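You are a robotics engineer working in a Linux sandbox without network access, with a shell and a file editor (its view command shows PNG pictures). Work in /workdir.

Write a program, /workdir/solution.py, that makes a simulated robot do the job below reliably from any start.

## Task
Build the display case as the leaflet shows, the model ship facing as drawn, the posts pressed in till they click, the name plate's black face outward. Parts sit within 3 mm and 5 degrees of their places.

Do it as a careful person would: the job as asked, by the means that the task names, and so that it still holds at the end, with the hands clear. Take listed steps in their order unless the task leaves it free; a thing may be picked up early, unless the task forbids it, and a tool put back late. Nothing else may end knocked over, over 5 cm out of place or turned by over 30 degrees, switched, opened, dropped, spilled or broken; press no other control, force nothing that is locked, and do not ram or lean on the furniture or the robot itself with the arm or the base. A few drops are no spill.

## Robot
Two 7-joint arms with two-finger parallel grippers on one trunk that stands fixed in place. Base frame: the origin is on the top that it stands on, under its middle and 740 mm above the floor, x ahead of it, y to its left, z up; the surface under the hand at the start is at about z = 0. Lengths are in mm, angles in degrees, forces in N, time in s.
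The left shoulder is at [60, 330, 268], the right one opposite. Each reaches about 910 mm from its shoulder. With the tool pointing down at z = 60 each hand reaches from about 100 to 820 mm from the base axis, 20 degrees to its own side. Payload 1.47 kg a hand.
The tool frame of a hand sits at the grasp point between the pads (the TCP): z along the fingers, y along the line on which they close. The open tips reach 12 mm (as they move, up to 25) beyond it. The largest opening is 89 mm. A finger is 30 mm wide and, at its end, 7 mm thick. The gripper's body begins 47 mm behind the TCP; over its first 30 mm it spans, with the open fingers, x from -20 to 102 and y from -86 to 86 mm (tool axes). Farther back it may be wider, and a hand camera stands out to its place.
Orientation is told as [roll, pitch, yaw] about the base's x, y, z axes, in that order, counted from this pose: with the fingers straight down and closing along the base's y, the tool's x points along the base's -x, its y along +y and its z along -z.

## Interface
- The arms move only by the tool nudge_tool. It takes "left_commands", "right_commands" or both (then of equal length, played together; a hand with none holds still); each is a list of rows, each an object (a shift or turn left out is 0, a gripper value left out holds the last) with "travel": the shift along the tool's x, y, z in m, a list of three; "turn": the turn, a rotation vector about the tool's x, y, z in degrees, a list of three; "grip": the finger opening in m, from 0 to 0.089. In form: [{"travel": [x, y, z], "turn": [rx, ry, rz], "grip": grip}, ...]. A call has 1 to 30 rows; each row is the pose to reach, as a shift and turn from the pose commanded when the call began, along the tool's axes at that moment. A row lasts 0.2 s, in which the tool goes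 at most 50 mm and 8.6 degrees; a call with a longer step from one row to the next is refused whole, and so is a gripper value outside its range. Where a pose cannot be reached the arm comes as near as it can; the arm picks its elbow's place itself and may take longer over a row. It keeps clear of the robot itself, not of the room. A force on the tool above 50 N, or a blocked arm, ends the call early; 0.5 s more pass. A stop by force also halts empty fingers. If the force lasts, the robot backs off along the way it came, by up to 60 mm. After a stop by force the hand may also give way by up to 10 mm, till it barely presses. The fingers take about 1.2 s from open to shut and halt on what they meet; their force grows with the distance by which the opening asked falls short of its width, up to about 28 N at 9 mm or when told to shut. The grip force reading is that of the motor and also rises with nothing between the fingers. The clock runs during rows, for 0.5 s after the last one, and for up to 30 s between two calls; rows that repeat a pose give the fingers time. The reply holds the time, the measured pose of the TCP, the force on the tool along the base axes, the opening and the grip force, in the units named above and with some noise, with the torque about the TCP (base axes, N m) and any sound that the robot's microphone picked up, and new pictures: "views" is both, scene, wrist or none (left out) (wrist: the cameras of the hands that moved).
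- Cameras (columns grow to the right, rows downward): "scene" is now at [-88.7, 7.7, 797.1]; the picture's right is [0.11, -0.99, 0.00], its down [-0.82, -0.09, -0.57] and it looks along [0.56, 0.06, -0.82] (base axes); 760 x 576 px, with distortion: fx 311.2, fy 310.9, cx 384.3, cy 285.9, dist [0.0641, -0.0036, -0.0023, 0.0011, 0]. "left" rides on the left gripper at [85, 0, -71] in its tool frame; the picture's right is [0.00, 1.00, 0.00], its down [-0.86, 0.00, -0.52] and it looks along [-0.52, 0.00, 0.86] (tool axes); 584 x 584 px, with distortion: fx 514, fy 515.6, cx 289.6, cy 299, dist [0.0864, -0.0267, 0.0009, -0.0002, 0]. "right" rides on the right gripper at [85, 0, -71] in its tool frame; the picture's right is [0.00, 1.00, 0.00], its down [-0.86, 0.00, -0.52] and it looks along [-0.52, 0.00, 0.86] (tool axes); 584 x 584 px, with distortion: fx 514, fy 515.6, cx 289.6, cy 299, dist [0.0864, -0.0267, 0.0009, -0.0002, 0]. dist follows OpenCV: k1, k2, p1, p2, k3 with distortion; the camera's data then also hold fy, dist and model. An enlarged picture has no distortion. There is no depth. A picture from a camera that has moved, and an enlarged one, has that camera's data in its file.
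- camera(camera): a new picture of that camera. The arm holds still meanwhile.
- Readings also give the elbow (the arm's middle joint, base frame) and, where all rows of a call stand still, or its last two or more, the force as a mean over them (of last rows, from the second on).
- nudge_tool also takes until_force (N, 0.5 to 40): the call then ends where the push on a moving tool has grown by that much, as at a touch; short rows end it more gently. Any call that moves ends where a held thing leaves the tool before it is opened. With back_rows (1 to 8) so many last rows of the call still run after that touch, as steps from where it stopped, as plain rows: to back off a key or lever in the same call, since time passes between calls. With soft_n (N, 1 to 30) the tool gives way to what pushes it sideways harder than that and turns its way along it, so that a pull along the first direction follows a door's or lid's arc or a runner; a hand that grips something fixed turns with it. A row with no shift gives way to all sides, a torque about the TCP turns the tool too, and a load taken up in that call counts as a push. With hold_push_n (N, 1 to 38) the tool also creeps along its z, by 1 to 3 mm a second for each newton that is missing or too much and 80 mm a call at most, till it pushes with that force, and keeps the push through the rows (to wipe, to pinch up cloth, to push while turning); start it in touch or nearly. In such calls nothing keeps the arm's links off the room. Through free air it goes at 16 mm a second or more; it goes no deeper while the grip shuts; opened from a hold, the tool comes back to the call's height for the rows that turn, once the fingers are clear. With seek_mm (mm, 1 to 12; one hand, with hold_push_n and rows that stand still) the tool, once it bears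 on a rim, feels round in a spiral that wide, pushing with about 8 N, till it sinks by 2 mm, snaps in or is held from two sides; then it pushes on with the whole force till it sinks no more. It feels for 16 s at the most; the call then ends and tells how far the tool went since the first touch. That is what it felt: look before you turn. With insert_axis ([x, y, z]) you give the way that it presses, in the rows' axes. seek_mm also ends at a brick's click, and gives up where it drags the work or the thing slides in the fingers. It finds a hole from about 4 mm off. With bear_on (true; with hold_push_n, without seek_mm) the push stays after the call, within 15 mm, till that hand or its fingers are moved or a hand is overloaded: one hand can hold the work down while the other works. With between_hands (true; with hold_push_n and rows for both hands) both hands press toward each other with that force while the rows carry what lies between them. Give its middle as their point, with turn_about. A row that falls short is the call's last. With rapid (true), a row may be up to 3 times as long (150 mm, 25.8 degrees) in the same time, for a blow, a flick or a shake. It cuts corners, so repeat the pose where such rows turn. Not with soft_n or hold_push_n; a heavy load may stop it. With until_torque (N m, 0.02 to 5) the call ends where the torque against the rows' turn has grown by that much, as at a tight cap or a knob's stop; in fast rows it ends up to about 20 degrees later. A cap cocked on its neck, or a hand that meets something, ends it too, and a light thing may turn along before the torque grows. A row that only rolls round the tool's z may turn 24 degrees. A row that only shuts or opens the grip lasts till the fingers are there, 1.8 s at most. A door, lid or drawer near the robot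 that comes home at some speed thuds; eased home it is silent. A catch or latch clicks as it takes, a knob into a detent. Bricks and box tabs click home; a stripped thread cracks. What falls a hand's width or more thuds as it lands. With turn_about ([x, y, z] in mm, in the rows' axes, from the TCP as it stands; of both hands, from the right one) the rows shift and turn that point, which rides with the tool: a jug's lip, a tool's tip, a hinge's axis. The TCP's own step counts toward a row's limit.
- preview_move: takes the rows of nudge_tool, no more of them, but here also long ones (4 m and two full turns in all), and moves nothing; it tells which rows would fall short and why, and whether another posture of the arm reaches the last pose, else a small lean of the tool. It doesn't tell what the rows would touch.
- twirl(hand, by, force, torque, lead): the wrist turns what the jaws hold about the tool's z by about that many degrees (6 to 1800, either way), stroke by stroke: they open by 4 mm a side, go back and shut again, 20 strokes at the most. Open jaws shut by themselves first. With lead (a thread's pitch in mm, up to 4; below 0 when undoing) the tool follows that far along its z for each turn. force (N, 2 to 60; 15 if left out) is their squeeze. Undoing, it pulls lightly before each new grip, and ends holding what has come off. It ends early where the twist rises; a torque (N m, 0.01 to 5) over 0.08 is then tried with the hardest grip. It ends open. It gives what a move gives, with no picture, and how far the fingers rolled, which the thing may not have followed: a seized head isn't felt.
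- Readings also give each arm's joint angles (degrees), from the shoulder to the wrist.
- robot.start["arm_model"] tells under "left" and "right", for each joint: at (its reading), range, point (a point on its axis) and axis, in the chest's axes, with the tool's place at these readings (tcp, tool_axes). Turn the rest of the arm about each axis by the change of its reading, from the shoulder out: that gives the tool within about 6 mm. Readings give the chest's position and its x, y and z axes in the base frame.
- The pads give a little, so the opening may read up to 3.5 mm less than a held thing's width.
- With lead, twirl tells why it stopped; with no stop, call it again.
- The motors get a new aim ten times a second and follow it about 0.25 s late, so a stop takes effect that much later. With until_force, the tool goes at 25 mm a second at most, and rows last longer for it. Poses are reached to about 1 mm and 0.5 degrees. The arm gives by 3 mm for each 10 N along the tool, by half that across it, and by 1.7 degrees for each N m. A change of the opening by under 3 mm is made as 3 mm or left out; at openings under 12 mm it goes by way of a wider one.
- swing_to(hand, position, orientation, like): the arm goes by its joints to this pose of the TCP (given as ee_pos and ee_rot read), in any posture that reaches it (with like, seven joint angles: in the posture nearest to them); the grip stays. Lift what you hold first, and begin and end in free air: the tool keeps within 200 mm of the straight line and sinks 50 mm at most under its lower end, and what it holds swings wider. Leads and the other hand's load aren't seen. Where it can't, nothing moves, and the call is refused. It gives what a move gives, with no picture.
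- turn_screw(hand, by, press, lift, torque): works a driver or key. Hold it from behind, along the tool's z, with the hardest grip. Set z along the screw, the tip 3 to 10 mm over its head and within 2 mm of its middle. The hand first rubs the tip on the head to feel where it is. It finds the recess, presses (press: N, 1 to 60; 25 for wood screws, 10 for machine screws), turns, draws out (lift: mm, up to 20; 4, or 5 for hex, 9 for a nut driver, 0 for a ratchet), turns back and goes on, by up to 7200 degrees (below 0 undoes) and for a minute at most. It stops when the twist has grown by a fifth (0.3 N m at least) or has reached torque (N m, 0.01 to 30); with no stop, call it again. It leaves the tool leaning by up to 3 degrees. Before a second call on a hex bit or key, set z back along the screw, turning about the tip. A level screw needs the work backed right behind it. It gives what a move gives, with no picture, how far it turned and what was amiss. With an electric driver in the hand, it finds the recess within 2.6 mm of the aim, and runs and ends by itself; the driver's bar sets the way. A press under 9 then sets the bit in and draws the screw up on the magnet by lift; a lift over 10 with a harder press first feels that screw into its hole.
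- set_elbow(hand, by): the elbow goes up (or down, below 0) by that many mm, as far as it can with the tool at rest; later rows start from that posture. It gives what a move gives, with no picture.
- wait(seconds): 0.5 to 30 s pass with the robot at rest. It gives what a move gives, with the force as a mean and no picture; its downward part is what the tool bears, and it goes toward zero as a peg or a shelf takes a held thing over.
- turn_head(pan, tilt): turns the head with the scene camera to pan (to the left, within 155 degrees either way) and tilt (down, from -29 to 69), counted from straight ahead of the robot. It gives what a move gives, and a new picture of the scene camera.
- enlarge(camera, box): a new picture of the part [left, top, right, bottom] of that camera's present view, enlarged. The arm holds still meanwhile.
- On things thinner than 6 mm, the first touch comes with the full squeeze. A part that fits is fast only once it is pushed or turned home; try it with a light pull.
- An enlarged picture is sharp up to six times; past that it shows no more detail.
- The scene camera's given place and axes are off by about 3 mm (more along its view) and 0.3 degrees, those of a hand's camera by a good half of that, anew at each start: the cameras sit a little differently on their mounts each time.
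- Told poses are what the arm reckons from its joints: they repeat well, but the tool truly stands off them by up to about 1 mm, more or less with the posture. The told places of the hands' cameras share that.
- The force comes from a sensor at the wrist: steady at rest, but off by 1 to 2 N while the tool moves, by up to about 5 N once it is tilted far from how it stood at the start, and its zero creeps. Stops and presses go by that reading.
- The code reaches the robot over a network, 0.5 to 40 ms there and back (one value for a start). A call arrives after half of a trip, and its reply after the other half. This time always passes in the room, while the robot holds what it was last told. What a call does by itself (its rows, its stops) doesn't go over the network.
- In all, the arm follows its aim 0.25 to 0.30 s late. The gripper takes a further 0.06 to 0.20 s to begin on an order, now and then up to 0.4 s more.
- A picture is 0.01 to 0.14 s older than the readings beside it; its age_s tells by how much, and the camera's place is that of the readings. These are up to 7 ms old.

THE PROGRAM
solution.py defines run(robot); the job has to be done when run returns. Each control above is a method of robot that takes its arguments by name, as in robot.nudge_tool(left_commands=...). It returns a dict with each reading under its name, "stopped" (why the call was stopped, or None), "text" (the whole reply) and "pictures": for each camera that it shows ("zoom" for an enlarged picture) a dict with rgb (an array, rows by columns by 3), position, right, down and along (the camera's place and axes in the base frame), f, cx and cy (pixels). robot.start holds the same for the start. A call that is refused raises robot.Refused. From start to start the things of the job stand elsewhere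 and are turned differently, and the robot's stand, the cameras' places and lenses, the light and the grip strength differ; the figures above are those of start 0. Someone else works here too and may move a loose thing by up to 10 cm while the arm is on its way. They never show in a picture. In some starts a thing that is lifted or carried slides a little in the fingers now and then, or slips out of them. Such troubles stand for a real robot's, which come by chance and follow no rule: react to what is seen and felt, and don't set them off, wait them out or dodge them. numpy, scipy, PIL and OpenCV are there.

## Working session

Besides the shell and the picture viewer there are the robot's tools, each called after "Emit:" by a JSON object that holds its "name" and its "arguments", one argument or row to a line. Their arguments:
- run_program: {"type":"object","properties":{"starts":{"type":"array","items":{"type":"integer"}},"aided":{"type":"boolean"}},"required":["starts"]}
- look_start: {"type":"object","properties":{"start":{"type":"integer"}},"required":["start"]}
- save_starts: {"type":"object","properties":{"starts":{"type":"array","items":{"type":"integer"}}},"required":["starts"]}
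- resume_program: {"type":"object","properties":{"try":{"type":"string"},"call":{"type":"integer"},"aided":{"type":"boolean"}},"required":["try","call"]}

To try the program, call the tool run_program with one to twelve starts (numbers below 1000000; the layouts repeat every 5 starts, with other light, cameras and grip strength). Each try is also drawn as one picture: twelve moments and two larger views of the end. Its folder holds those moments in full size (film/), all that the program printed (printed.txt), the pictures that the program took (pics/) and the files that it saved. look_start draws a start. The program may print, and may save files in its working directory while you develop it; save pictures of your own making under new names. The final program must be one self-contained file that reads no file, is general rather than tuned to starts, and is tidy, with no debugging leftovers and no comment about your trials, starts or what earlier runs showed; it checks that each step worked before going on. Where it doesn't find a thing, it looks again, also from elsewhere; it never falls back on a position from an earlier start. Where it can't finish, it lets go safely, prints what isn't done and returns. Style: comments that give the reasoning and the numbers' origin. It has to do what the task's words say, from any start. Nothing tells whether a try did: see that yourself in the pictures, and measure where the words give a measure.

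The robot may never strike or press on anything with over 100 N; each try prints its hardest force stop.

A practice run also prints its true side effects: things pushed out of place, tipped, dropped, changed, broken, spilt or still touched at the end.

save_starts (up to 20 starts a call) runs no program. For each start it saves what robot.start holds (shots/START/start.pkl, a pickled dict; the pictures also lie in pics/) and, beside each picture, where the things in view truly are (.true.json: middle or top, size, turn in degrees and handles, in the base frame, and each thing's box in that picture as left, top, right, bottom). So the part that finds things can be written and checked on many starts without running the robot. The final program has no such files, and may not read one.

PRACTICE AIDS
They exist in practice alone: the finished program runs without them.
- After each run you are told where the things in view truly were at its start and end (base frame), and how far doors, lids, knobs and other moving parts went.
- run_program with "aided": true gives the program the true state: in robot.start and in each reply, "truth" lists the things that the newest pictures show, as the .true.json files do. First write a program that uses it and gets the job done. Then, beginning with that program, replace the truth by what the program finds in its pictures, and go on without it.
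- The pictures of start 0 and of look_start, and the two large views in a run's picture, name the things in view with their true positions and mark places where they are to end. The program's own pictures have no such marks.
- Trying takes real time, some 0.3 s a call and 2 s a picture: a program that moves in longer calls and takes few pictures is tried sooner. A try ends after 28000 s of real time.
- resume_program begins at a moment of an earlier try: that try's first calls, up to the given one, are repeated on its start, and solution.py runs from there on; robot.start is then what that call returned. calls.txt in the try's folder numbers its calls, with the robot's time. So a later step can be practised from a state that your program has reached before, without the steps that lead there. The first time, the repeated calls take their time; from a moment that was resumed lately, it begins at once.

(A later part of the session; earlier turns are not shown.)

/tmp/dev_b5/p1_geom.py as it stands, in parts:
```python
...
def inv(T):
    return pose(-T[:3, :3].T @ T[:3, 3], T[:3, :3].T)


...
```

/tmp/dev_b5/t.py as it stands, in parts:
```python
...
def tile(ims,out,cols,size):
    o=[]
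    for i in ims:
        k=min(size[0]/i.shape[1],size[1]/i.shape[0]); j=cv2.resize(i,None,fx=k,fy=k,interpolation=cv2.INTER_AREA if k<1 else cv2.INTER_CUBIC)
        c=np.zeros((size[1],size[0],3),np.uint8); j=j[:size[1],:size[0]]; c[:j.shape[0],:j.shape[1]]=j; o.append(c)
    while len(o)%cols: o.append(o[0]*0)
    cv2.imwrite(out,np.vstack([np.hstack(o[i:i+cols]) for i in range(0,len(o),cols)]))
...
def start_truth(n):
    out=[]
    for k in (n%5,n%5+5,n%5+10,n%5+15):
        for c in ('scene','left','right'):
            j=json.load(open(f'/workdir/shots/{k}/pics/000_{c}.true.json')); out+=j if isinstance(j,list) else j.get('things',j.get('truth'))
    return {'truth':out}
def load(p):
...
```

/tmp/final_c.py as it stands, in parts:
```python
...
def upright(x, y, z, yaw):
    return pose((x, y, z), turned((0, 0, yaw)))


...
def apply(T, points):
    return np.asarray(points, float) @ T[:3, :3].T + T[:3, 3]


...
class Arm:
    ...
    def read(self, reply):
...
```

```bash
cd /workdir; dev/mk final; dev/rs 034 | cut -c1-190; grep -l 'leant on' runs/034*/log.txt
```

```text
== 034_start13

DROP 106
FOUND star backdrop  mid [396.8,-203.9,49.2] z [0.17,-0.01,0.99] TRUE [397.0,-204.0,50.0] tilt 10
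drag star backdrop [1.2,29.0,0.0]
FOUND star backdrop  mid [393.1,-180.1,49.1] z [0.26,-0.01,0.96] TRUE [393.0,-180.0,49.0] tilt 16
PLAN 91 right lean 33 w3  at [62.0,0.0,82.3] area 406  1 >
292 REFUSED swing_to {'position': [481.0,29.0,487.0],'orientation': [-15.0,-10.0,0.0],'like': [36.0,-0.0,-3.0,79.0,8.0,84.0,-149.0]} it found no way there; nothing moved
294 REFUSED swing_to {'position': [481.0,29.0,487.0],'orientation': [-15.0,-10.0,0.0],'like': [36.0,-0.0,-3.0,79.0,8.0,84.0,-149.0]} it found no way there; nothing moved
295 REFUSED swing_to {'position': [481.0,29.0,487.0],'orientation': [15.0,10.0,-180.0],'like': [36.0,-0.0,-3.0,79.0,8.0,84.0,31.0]} it found no way there; nothing moved
297 REFUSED swing_to {'position': [481.0,29.0,487.0],'orientation': [15.0,10.0,-180.0],'like': [36.0,-0.0,-3.0,79.0,8.0,84.0,31.0]} it found no way there; nothing moved
DROP 91
FOUND narrow pane  mid [450.2,-207.5,22.6] z [1.0,-0.03,-0.0] TRUE [451.0,-208.0,23.0] tilt 90
PLAN 96 right lean 0 w77  at [0.0,15.5,70.0] area 65  1 >
MISHAP the narrow pane stops 98 mm over its seat
MISHAP the narrow pane stops 92 mm over its seat
MISHAP the narrow pane stops 91 mm over its seat
MISHAP the narrow pane stops 92 mm over its seat
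DROP 91
FOUND wide pane home mid [403.8,-204.8,53.6] z [0.0,0.0,1.0] TRUE [405.0,-206.0,53.0] tilt 3
DROP 23
FOUND lid  mid [435.0,265.1,9.6] z [-0.0,-0.01,1.0] TRUE [435.0,264.0,20.0] tilt 0
PLAN 18 left lean 0 w22 final at [0.0,0.0,38.0] area 0  0
== 034_start14

DROP 32
FOUND star backdrop home mid [359.0,-215.6,52.8] z [0.0,0.0,1.0] TRUE [358.0,-216.0,53.0] tilt 0
DROP 37
FOUND wide pane  mid [332.5,-216.6,16.2] z [0.95,-0.0,0.31] TRUE [332.0,-217.0,16.0] tilt 108
PLAN 422 right lean 40 w3  at [-30.0,0.0,99.1] area 416 scoop 2 > >
DROP 102
FOUND lid  mid [411.9,257.1,9.5] z [-0.0,-0.0,1.0] TRUE [412.0,257.0,20.0] tilt 0
PLAN 18 left lean 0 w22 final at [0.0,0.0,38.0] area 0  0
DROP 65
FOUND name plate  mid [506.8,-250.1,7.0] z [-1.0,0.02,0.0] TRUE [506.0,-250.0,7.0] tilt 90
drag name plate [-2.1,-28.9,-0.0]
FOUND name plate  mid [504.1,-274.5,6.8] z [-1.0,0.07,-0.0] TRUE [504.0,-275.0,7.0] tilt 90
PLAN 174 right lean 0 w24  at [-30.0,-23.6,12.0] area 39  2 >
582 REFUSED swing_to {'position': [504.0,-17.0,414.0],'orientation': [45.0,-55.0,-0.0],'like': [35.0,-19.0,2.0,131.0,78.0,13.0,123.0]} it found no way there; nothing moved >
602 REFUSED swing_to {'position': [503.0,16.0,387.0],'orientation': [98.0,85.0,-180.0],'like': [35.0,8.0,-29.0,117.0,93.0,93.0,-119.0]} it found no way there; nothing moved
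== 034_start15

MISHAP the ship is not where it was
DROP 62
FOUND post  mid [436.4,355.0,14.8] z [1.0,-0.09,-0.0] TRUE [437.0,355.0,12.0] tilt 90
PLAN 76 left lean 0 w14  at [0.0,24.5,27.0] area 195  1
MISHAP the fingers closed to 0.0 mm,not on the post
FOUND post  mid [439.2,368.5,13.2] z [1.0,-0.06,0.0] TRUE [439.0,365.0,12.0] tilt 90
PLAN 89 left lean 20 w14  at [0.0,24.5,47.0] area 195  1
MISHAP the fingers closed to 0.0 mm,not on the post
FOUND post  mid [440.6,381.3,15.2] z [1.0,-0.07,0.0] TRUE [441.0,381.0,13.0] tilt 91
PLAN 72 left lean 0 w14  at [0.0,17.1,22.0] area 364  1 >
DROP 79
FOUND star backdrop  mid [305.2,-213.7,8.1] z [0.98,0.07,0.16] TRUE [305.0,-214.0,8.0] tilt 99
drag star backdrop [4.7,-88.9,-0.0]
FOUND star backdrop  mid [291.2,-298.4,6.0] z [0.99,0.04,0.12] TRUE [291.0,-299.0,7.0] tilt 97
PLAN 524 right lean 40 w3  at [-45.0,0.0,109.1] area 156 scoop 2
MISHAP the fingers closed to 0.0 mm,not on the star backdrop
FOUND star backdrop  mid [281.5,-297.7,5.4] z [-0.99,0.01,-0.11] TRUE [282.0,-298.0,6.0] tilt 96
hopeless the star backdrop lies where the fingers cannot get hold of it
MISHAP the star backdrop lies where the fingers cannot get hold of it
== 034_start16

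DROP 41
FOUND star backdrop  mid [211.5,71.4,28.7] z [0.72,-0.49,0.49] TRUE [212.0,71.0,28.0] tilt 61
PLAN 185 left lean 61 w3  at [65.0,0.0,85.1] area 162  2
MISHAP the hand met something on the way to the star backdrop
FOUND star backdrop  mid [201.1,77.0,28.6] z [0.73,-0.48,0.49] TRUE [201.0,77.0,28.0] tilt 61
PLAN 215 left lean 61 w3  at [50.0,0.0,112.3] area 64  2 > >
DROP 27
FOUND narrow pane  mid [333.8,-91.8,20.5] z [-0.99,0.03,0.15] TRUE [334.0,-92.0,20.0] tilt 99
PLAN 179 right lean 20 w77  at [0.0,15.0,43.8] area 51  1 >
DROP 42
FOUND wide pane  mid [183.6,59.5,22.5] z [0.83,-0.55,0.0] TRUE [184.0,59.0,23.0] tilt 90
drag wide pane [26.7,41.1,0.0]
FOUND wide pane  mid [207.9,96.3,22.2] z [0.84,-0.55,0.0] TRUE [208.0,96.0,23.0] tilt 90
PLAN 452 left lean 50 w3  at [73.6,0.0,75.0] area 260 scoop 2 > >
DROP 75
FOUND lid  mid [618.2,372.8,9.8] z [0.0,0.0,1.0] TRUE [618.0,372.0,20.0] tilt 0
PLAN 18 left lean 0 w22 final at [0.0,0.0,38.0] area 0  0
== 034_start17

DROP 106
FOUND star backdrop  mid [387.8,-109.7,49.7] z [0.15,0.0,0.99] TRUE [387.0,-110.0,50.0] tilt 9
PLAN 224 right lean 17 w3  at [-73.9,0.0,50.4] area 26  1 >
311 REFUSED swing_to {'position': [440.0,15.0,474.0],'orientation': [-8.0,-33.0,-0.0],'like': [40.0,-17.0,6.0,106.0,-17.0,63.0,-132.0]} it found no way there; nothing moved
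313 REFUSED swing_to {'position': [440.0,15.0,474.0],'orientation': [-8.0,-33.0,-0.0],'like': [40.0,-17.0,6.0,106.0,-17.0,63.0,-132.0]} it found no way there; nothing moved
314 REFUSED swing_to {'position': [440.0,15.0,474.0],'orientation': [8.0,33.0,180.0],'like': [40.0,-17.0,6.0,106.0,-17.0,63.0,48.0]} it found no way there; nothing moved
316 REFUSED swing_to {'position': [440.0,15.0,474.0],'orientation': [8.0,33.0,180.0],'like': [40.0,-17.0,6.0,106.0,-17.0,63.0,48.0]} it found no way there; nothing moved
MISHAP the left hand met something on the way to the star backdrop >
340 REFUSED swing_to {'position': [439.0,15.0,474.0],'orientation': [-8.0,-33.0,0.0],'like': [40.0,-17.0,6.0,106.0,-17.0,62.0,-132.0]} it found no way there; nothing moved
342 REFUSED swing_to {'position': [439.0,15.0,474.0],'orientation': [-8.0,-33.0,0.0],'like': [40.0,-17.0,6.0,106.0,-17.0,62.0,-132.0]} it found no way there; nothing moved
343 REFUSED swing_to {'position': [439.0,15.0,474.0],'orientation': [8.0,33.0,-180.0],'like': [40.0,-17.0,6.0,106.0,-17.0,62.0,48.0]} it found no way there; nothing moved
345 REFUSED swing_to {'position': [439.0,15.0,474.0],'orientation': [8.0,33.0,-180.0],'like': [40.0,-17.0,6.0,106.0,-17.0,62.0,48.0]} it found no way there; nothing moved
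MISHAP the left hand met something on the way to the star backdrop > >
DROP 79
FOUND wide pane  mid [317.5,-102.8,14.7] z [0.95,0.01,0.3] TRUE [317.0,-103.0,15.0] tilt 107
drag wide pane [1.0,-89.0,-0.0]
FOUND wide pane  mid [305.6,-170.9,13.2] z [0.97,-0.02,0.24] TRUE [305.0,-171.0,13.0] tilt 104
PLAN 394 right lean 60 w3  at [-45.0,0.0,105.1] area 260 scoop 2 > >
DROP 51
FOUND lid  mid [418.8,363.0,10.0] z [-0.0,-0.0,1.0] TRUE [418.0,363.0,20.0] tilt 0
PLAN 18 left lean 0 w22 final at [0.0,0.0,38.0] area 0  0
DROP 40
FOUND name plate  mid [542.9,-120.9,7.2] z [-1.0,0.05,0.0] TRUE [543.0,-120.0,7.0] tilt 90
PLAN 309 right lean 15 w60  at [0.0,22.5,12.8] area 14  2 >
717 REFUSED swing_to {'position': [501.0,-13.0,397.0],'orientation': [8.0,-52.0,84.0],'like': [36.0,-1.0,-18.0,106.0,55.0,70.0,93.0]} it found no way there; nothing moved > > > >
785 REFUSED swing_to {'position': [503.0,17.0,387.0],'orientation': [97.0,85.0,180.0],'like': [35.0,8.0,-29.0,117.0,93.0,93.0,-119.0]} it found no way there; nothing moved
== 034_start7

DROP 72
FOUND post  mid [265.3,369.5,10.7] z [-0.71,0.68,-0.18] TRUE [267.0,372.0,12.0] tilt 95
PLAN 144 left lean 49 w14  at [0.0,-21.1,15.4] area 108  1 >
198 REFUSED swing_to {'position': [501.0,41.0,391.0],'orientation': [19.0,74.0,108.0],'like': [33.0,-3.0,-24.0,118.0,79.0,76.0,-108.0]} it found no way there; nothing moved
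DROP 59
FOUND star backdrop  mid [304.3,-124.7,12.6] z [0.98,0.0,0.22] TRUE [303.0,-125.0,12.0] tilt 104
PLAN 698 right lean 40 w3  at [-60.0,0.0,109.1] area 69 scoop 2 > >
DROP 50
FOUND narrow pane  mid [464.1,-100.1,61.5] z [-0.32,0.0,0.95] TRUE [465.0,-100.0,61.0] tilt 19
PLAN 41 right lean 19 w3 final at [0.0,0.0,78.0] area 650  0
DROP 61
FOUND wide pane  mid [392.8,-102.7,59.2] z [0.0,-0.11,0.99] TRUE [393.0,-103.0,59.0] tilt 7
PLAN 29 right lean 7 w3 final at [0.0,0.0,78.0] area 650  0
```

```bash
cd /workdir; dev/lg runs/034_start15 . 200 | awk '/^# take_up star/{f=1} /^# (find|recov)/{f=0} f' | grep -vE '^[0-9]+ (wait|camer)' | tail -12; python3 - <<'E'
import pickle,glob
for f in sorted(glob.glob('/workdir/runs/034_start15/v*.pk'))[-22:]:
    p=pickle.load(open(f,'rb')); print(f[-8:],p['tag'],[(t['centre'],t['tilt'],t['yaw'],t['foot_top_z']) for t in p['truth'] if 'backd' in t['name']])
E
```

```text
# take_up star backdrop
532 r  n=1 [0.0,0.0,0.0] g=0.027 | p=[334.7,-313.7,259.8] r=[-0.2,0.0,160.1] F=[-0.5,-0.3,-0.7] M=[0.03,-0.08,0.01] w=26.9 gf=0.0  
533 swing r {'hand': 'right'} | p=[380.1,-340.5,299.9] r=[40.0,0.2,92.2] F=[-0.2,0.2,-1.1] M=[-0.04,0.05,0.04] w=26.9 gf=0.0  
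534 r {'until_force': 6} n=23 [-1.3,-141.9,169.1] | p=[379.9,-339.4,79.1] r=[40.1,-0.4,92.3] F=[-0.3,-0.1,-0.7] M=[0.0,0.03,0.01] w=26.9 gf=0.0  
535 r {'until_force': 6} n=11 [0.7,-0.2,54.9] | p=[345.0,-341.0,37.2] r=[40.1,-0.4,92.3] F=[-0.2,-0.1,-0.4] M=[0.01,0.01,0.02] w=26.9 gf=0.0  
536 r {'until_force': 3} n=4 [0.2,0.0,5.1] | p=[341.2,-341.0,33.1] r=[40.0,0.1,92.3] F=[-0.1,-0.1,-0.4] M=[0.0,0.02,0.01] w=26.9 gf=0.0  
537 r  n=1 [0.0,0.0,0.0] g=0.0 | p=[341.2,-341.1,33.1] r=[40.0,0.1,92.3] F=[-0.2,-0.1,-0.5] M=[0.01,0.01,0.02] w=0.0 gf=20.0  
538 r {'until_force': 8} n=11 [0.2,61.2,-24.2] | p=[310.5,-342.3,91.0] r=[40.0,0.1,92.3] F=[-0.3,-0.1,-0.5] M=[0.0,0.0,0.01] w=0.0 gf=20.4  
539 r  n=1 [0.0,0.0,0.0] g=0.0 | p=[310.7,-342.4,91.0] r=[40.0,0.1,92.3] F=[-0.1,-0.2,-0.8] M=[0.01,0.05,0.0] w=0.0 gf=20.2  
#  MISHAP the fingers closed to 0.0 mm,not on the star backdrop
/v465.pk pick star backdrop [([359.0, -219.0, 53.0], 0, 93.0, [8.0, 98.0])]
/v480.pk find star backdrop [([305.0, -214.0, 8.0], 99, 94.0, [0.0, 17.0])]
/v483.pk find star backdrop [([305.0, -214.0, 8.0], 99, 94.0, [0.0, 17.0])]
/v486.pk find star backdrop [([305.0, -214.0, 8.0], 99, 94.0, [0.0, 17.0])]
/v489.pk find star backdrop [([305.0, -214.0, 8.0], 99, 94.0, [0.0, 17.0])]
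/v492.pk find star backdrop [([305.0, -214.0, 8.0], 99, 94.0, [0.0, 17.0])]
/v495.pk find star backdrop [([305.0, -214.0, 8.0], 99, 94.0, [0.0, 17.0])]
/v498.pk find star backdrop [([305.0, -214.0, 8.0], 99, 94.0, [0.0, 17.0])]
/v513.pk find star backdrop [([291.0, -299.0, 7.0], 97, 92.0, [0.0, 14.0])]
/v516.pk find star backdrop [([291.0, -299.0, 7.0], 97, 92.0, [0.0, 14.0])]
/v519.pk find star backdrop [([291.0, -299.0, 7.0], 97, 92.0, [0.0, 14.0])]
/v522.pk find star backdrop [([291.0, -299.0, 7.0], 97, 92.0, [0.0, 14.0])]
/v525.pk find star backdrop [([291.0, -299.0, 7.0], 97, 92.0, [0.0, 14.0])]
/v528.pk find star backdrop [([291.0, -299.0, 7.0], 97, 92.0, [0.0, 14.0])]
/v531.pk find star backdrop [([291.0, -299.0, 7.0], 97, 92.0, [0.0, 14.0])]
/v548.pk find star backdrop [([282.0, -298.0, 6.0], 96, 89.0, [0.0, 13.0])]
/v551.pk find star backdrop [([282.0, -298.0, 6.0], 96, 89.0, [0.0, 13.0])]
/v554.pk find star backdrop [([282.0, -298.0, 6.0], 96, 89.0, [0.0, 13.0])]
/v557.pk find star backdrop [([282.0, -298.0, 6.0], 96, 89.0, [0.0, 13.0])]
/v560.pk find star backdrop [([282.0, -298.0, 6.0], 96, 89.0, [0.0, 13.0])]
/v563.pk find star backdrop [([282.0, -298.0, 6.0], 96, 89.0, [0.0, 13.0])]
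/v566.pk find star backdrop [([282.0, -298.0, 6.0], 96, 89.0, [0.0, 13.0])]
```

```bash
cd /workdir; python3 - <<'E'
import pickle,glob,numpy as np,cv2,sys
exec(open('/workdir/dev/t.py').read())
ims=[]
for lay in range(5):
    best=[]
    runs=[d for d in glob.glob('/workdir/runs/03[0-4]_*')+glob.glob('/workdir/runs/02[5-8]_*') if int(d.split('start')[1])%5==lay]
    st=start_truth(lay)['truth']; L=[t for t in st if 'leaflet' in t['name']][0]
    T=upright(L['centre'][0],L['centre'][1],0,L['yaw'])
    if lay==0: print(L)
    for d in runs:
        for f in glob.glob(d+'/v*.pk'):
            p=pickle.load(open(f,'rb')); C=p['cam']; q=apply(inv(C),L['centre']); e=apply(inv(T),C[:3,3])
            if q[2]>50 and e[1]<0: best.append((np.hypot(q[0],q[1])/q[2],f))
    best.sort(); print(lay,best[0]); ims.append(cv2.imread(best[0][1][:-3]+'.png'))
tile(ims,'/tmp/a.png',3,(584,584))
E
ls pics start0/pics | head -30
```

```text
{'name': 'display case leaflet', 'centre': [188.0, 60.0, 133.0], 'size': [420.0, 193.0, 265.0], 'yaw': 90.0, 'tilt': 0, 'foot_top_z': [0.0, 265.0], 'box': [252, 328, 489, 422]}
0 (np.float64(0.32179310052677745), '/workdir/runs/034_start15/v428.pk')
1 (np.float64(0.06838436133796084), '/workdir/runs/025_start1/v588.pk')
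2 (np.float64(0.3441196631253251), '/workdir/runs/028_start2/v275.pk')
3 (np.float64(0.4300810368337712), '/workdir/runs/034_start13/v486.pk')
4 (np.float64(0.4028046923433968), '/workdir/runs/025_start4/v250.pk')
pics:

start0/pics:
000_left.json
000_left.png
000_right.json
000_right.png
000_scene.json
000_scene.png
```

View /tmp/a.png

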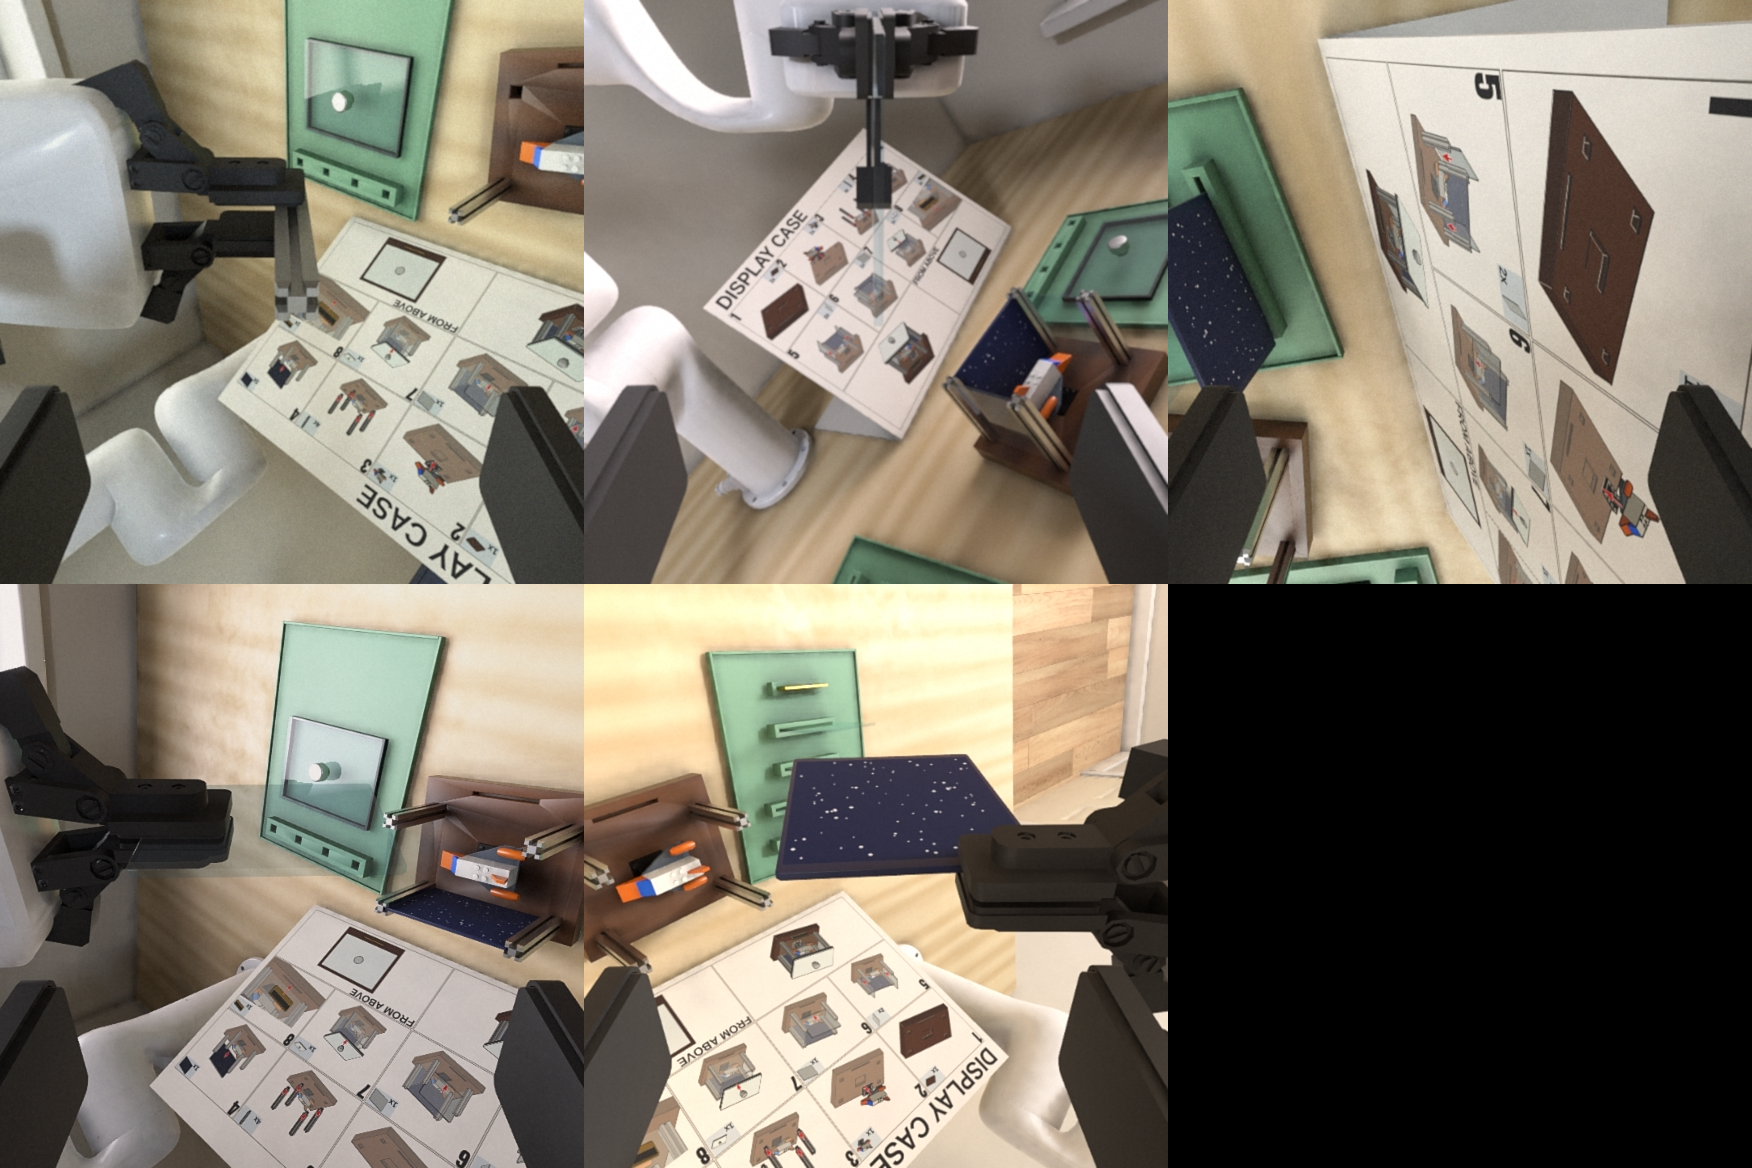

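```bash
cd /workdir; cmp solution.py /tmp/final_c.py && echo same; wc solution.py; python3 -c "import ast;ast.parse(open('solution.py').read())"; grep -n -i "truth\|open(\|pickle\|imwrite\|HARNESS" solution.py | head
```

```text
same
  1993  13714 100955 solution.py
```

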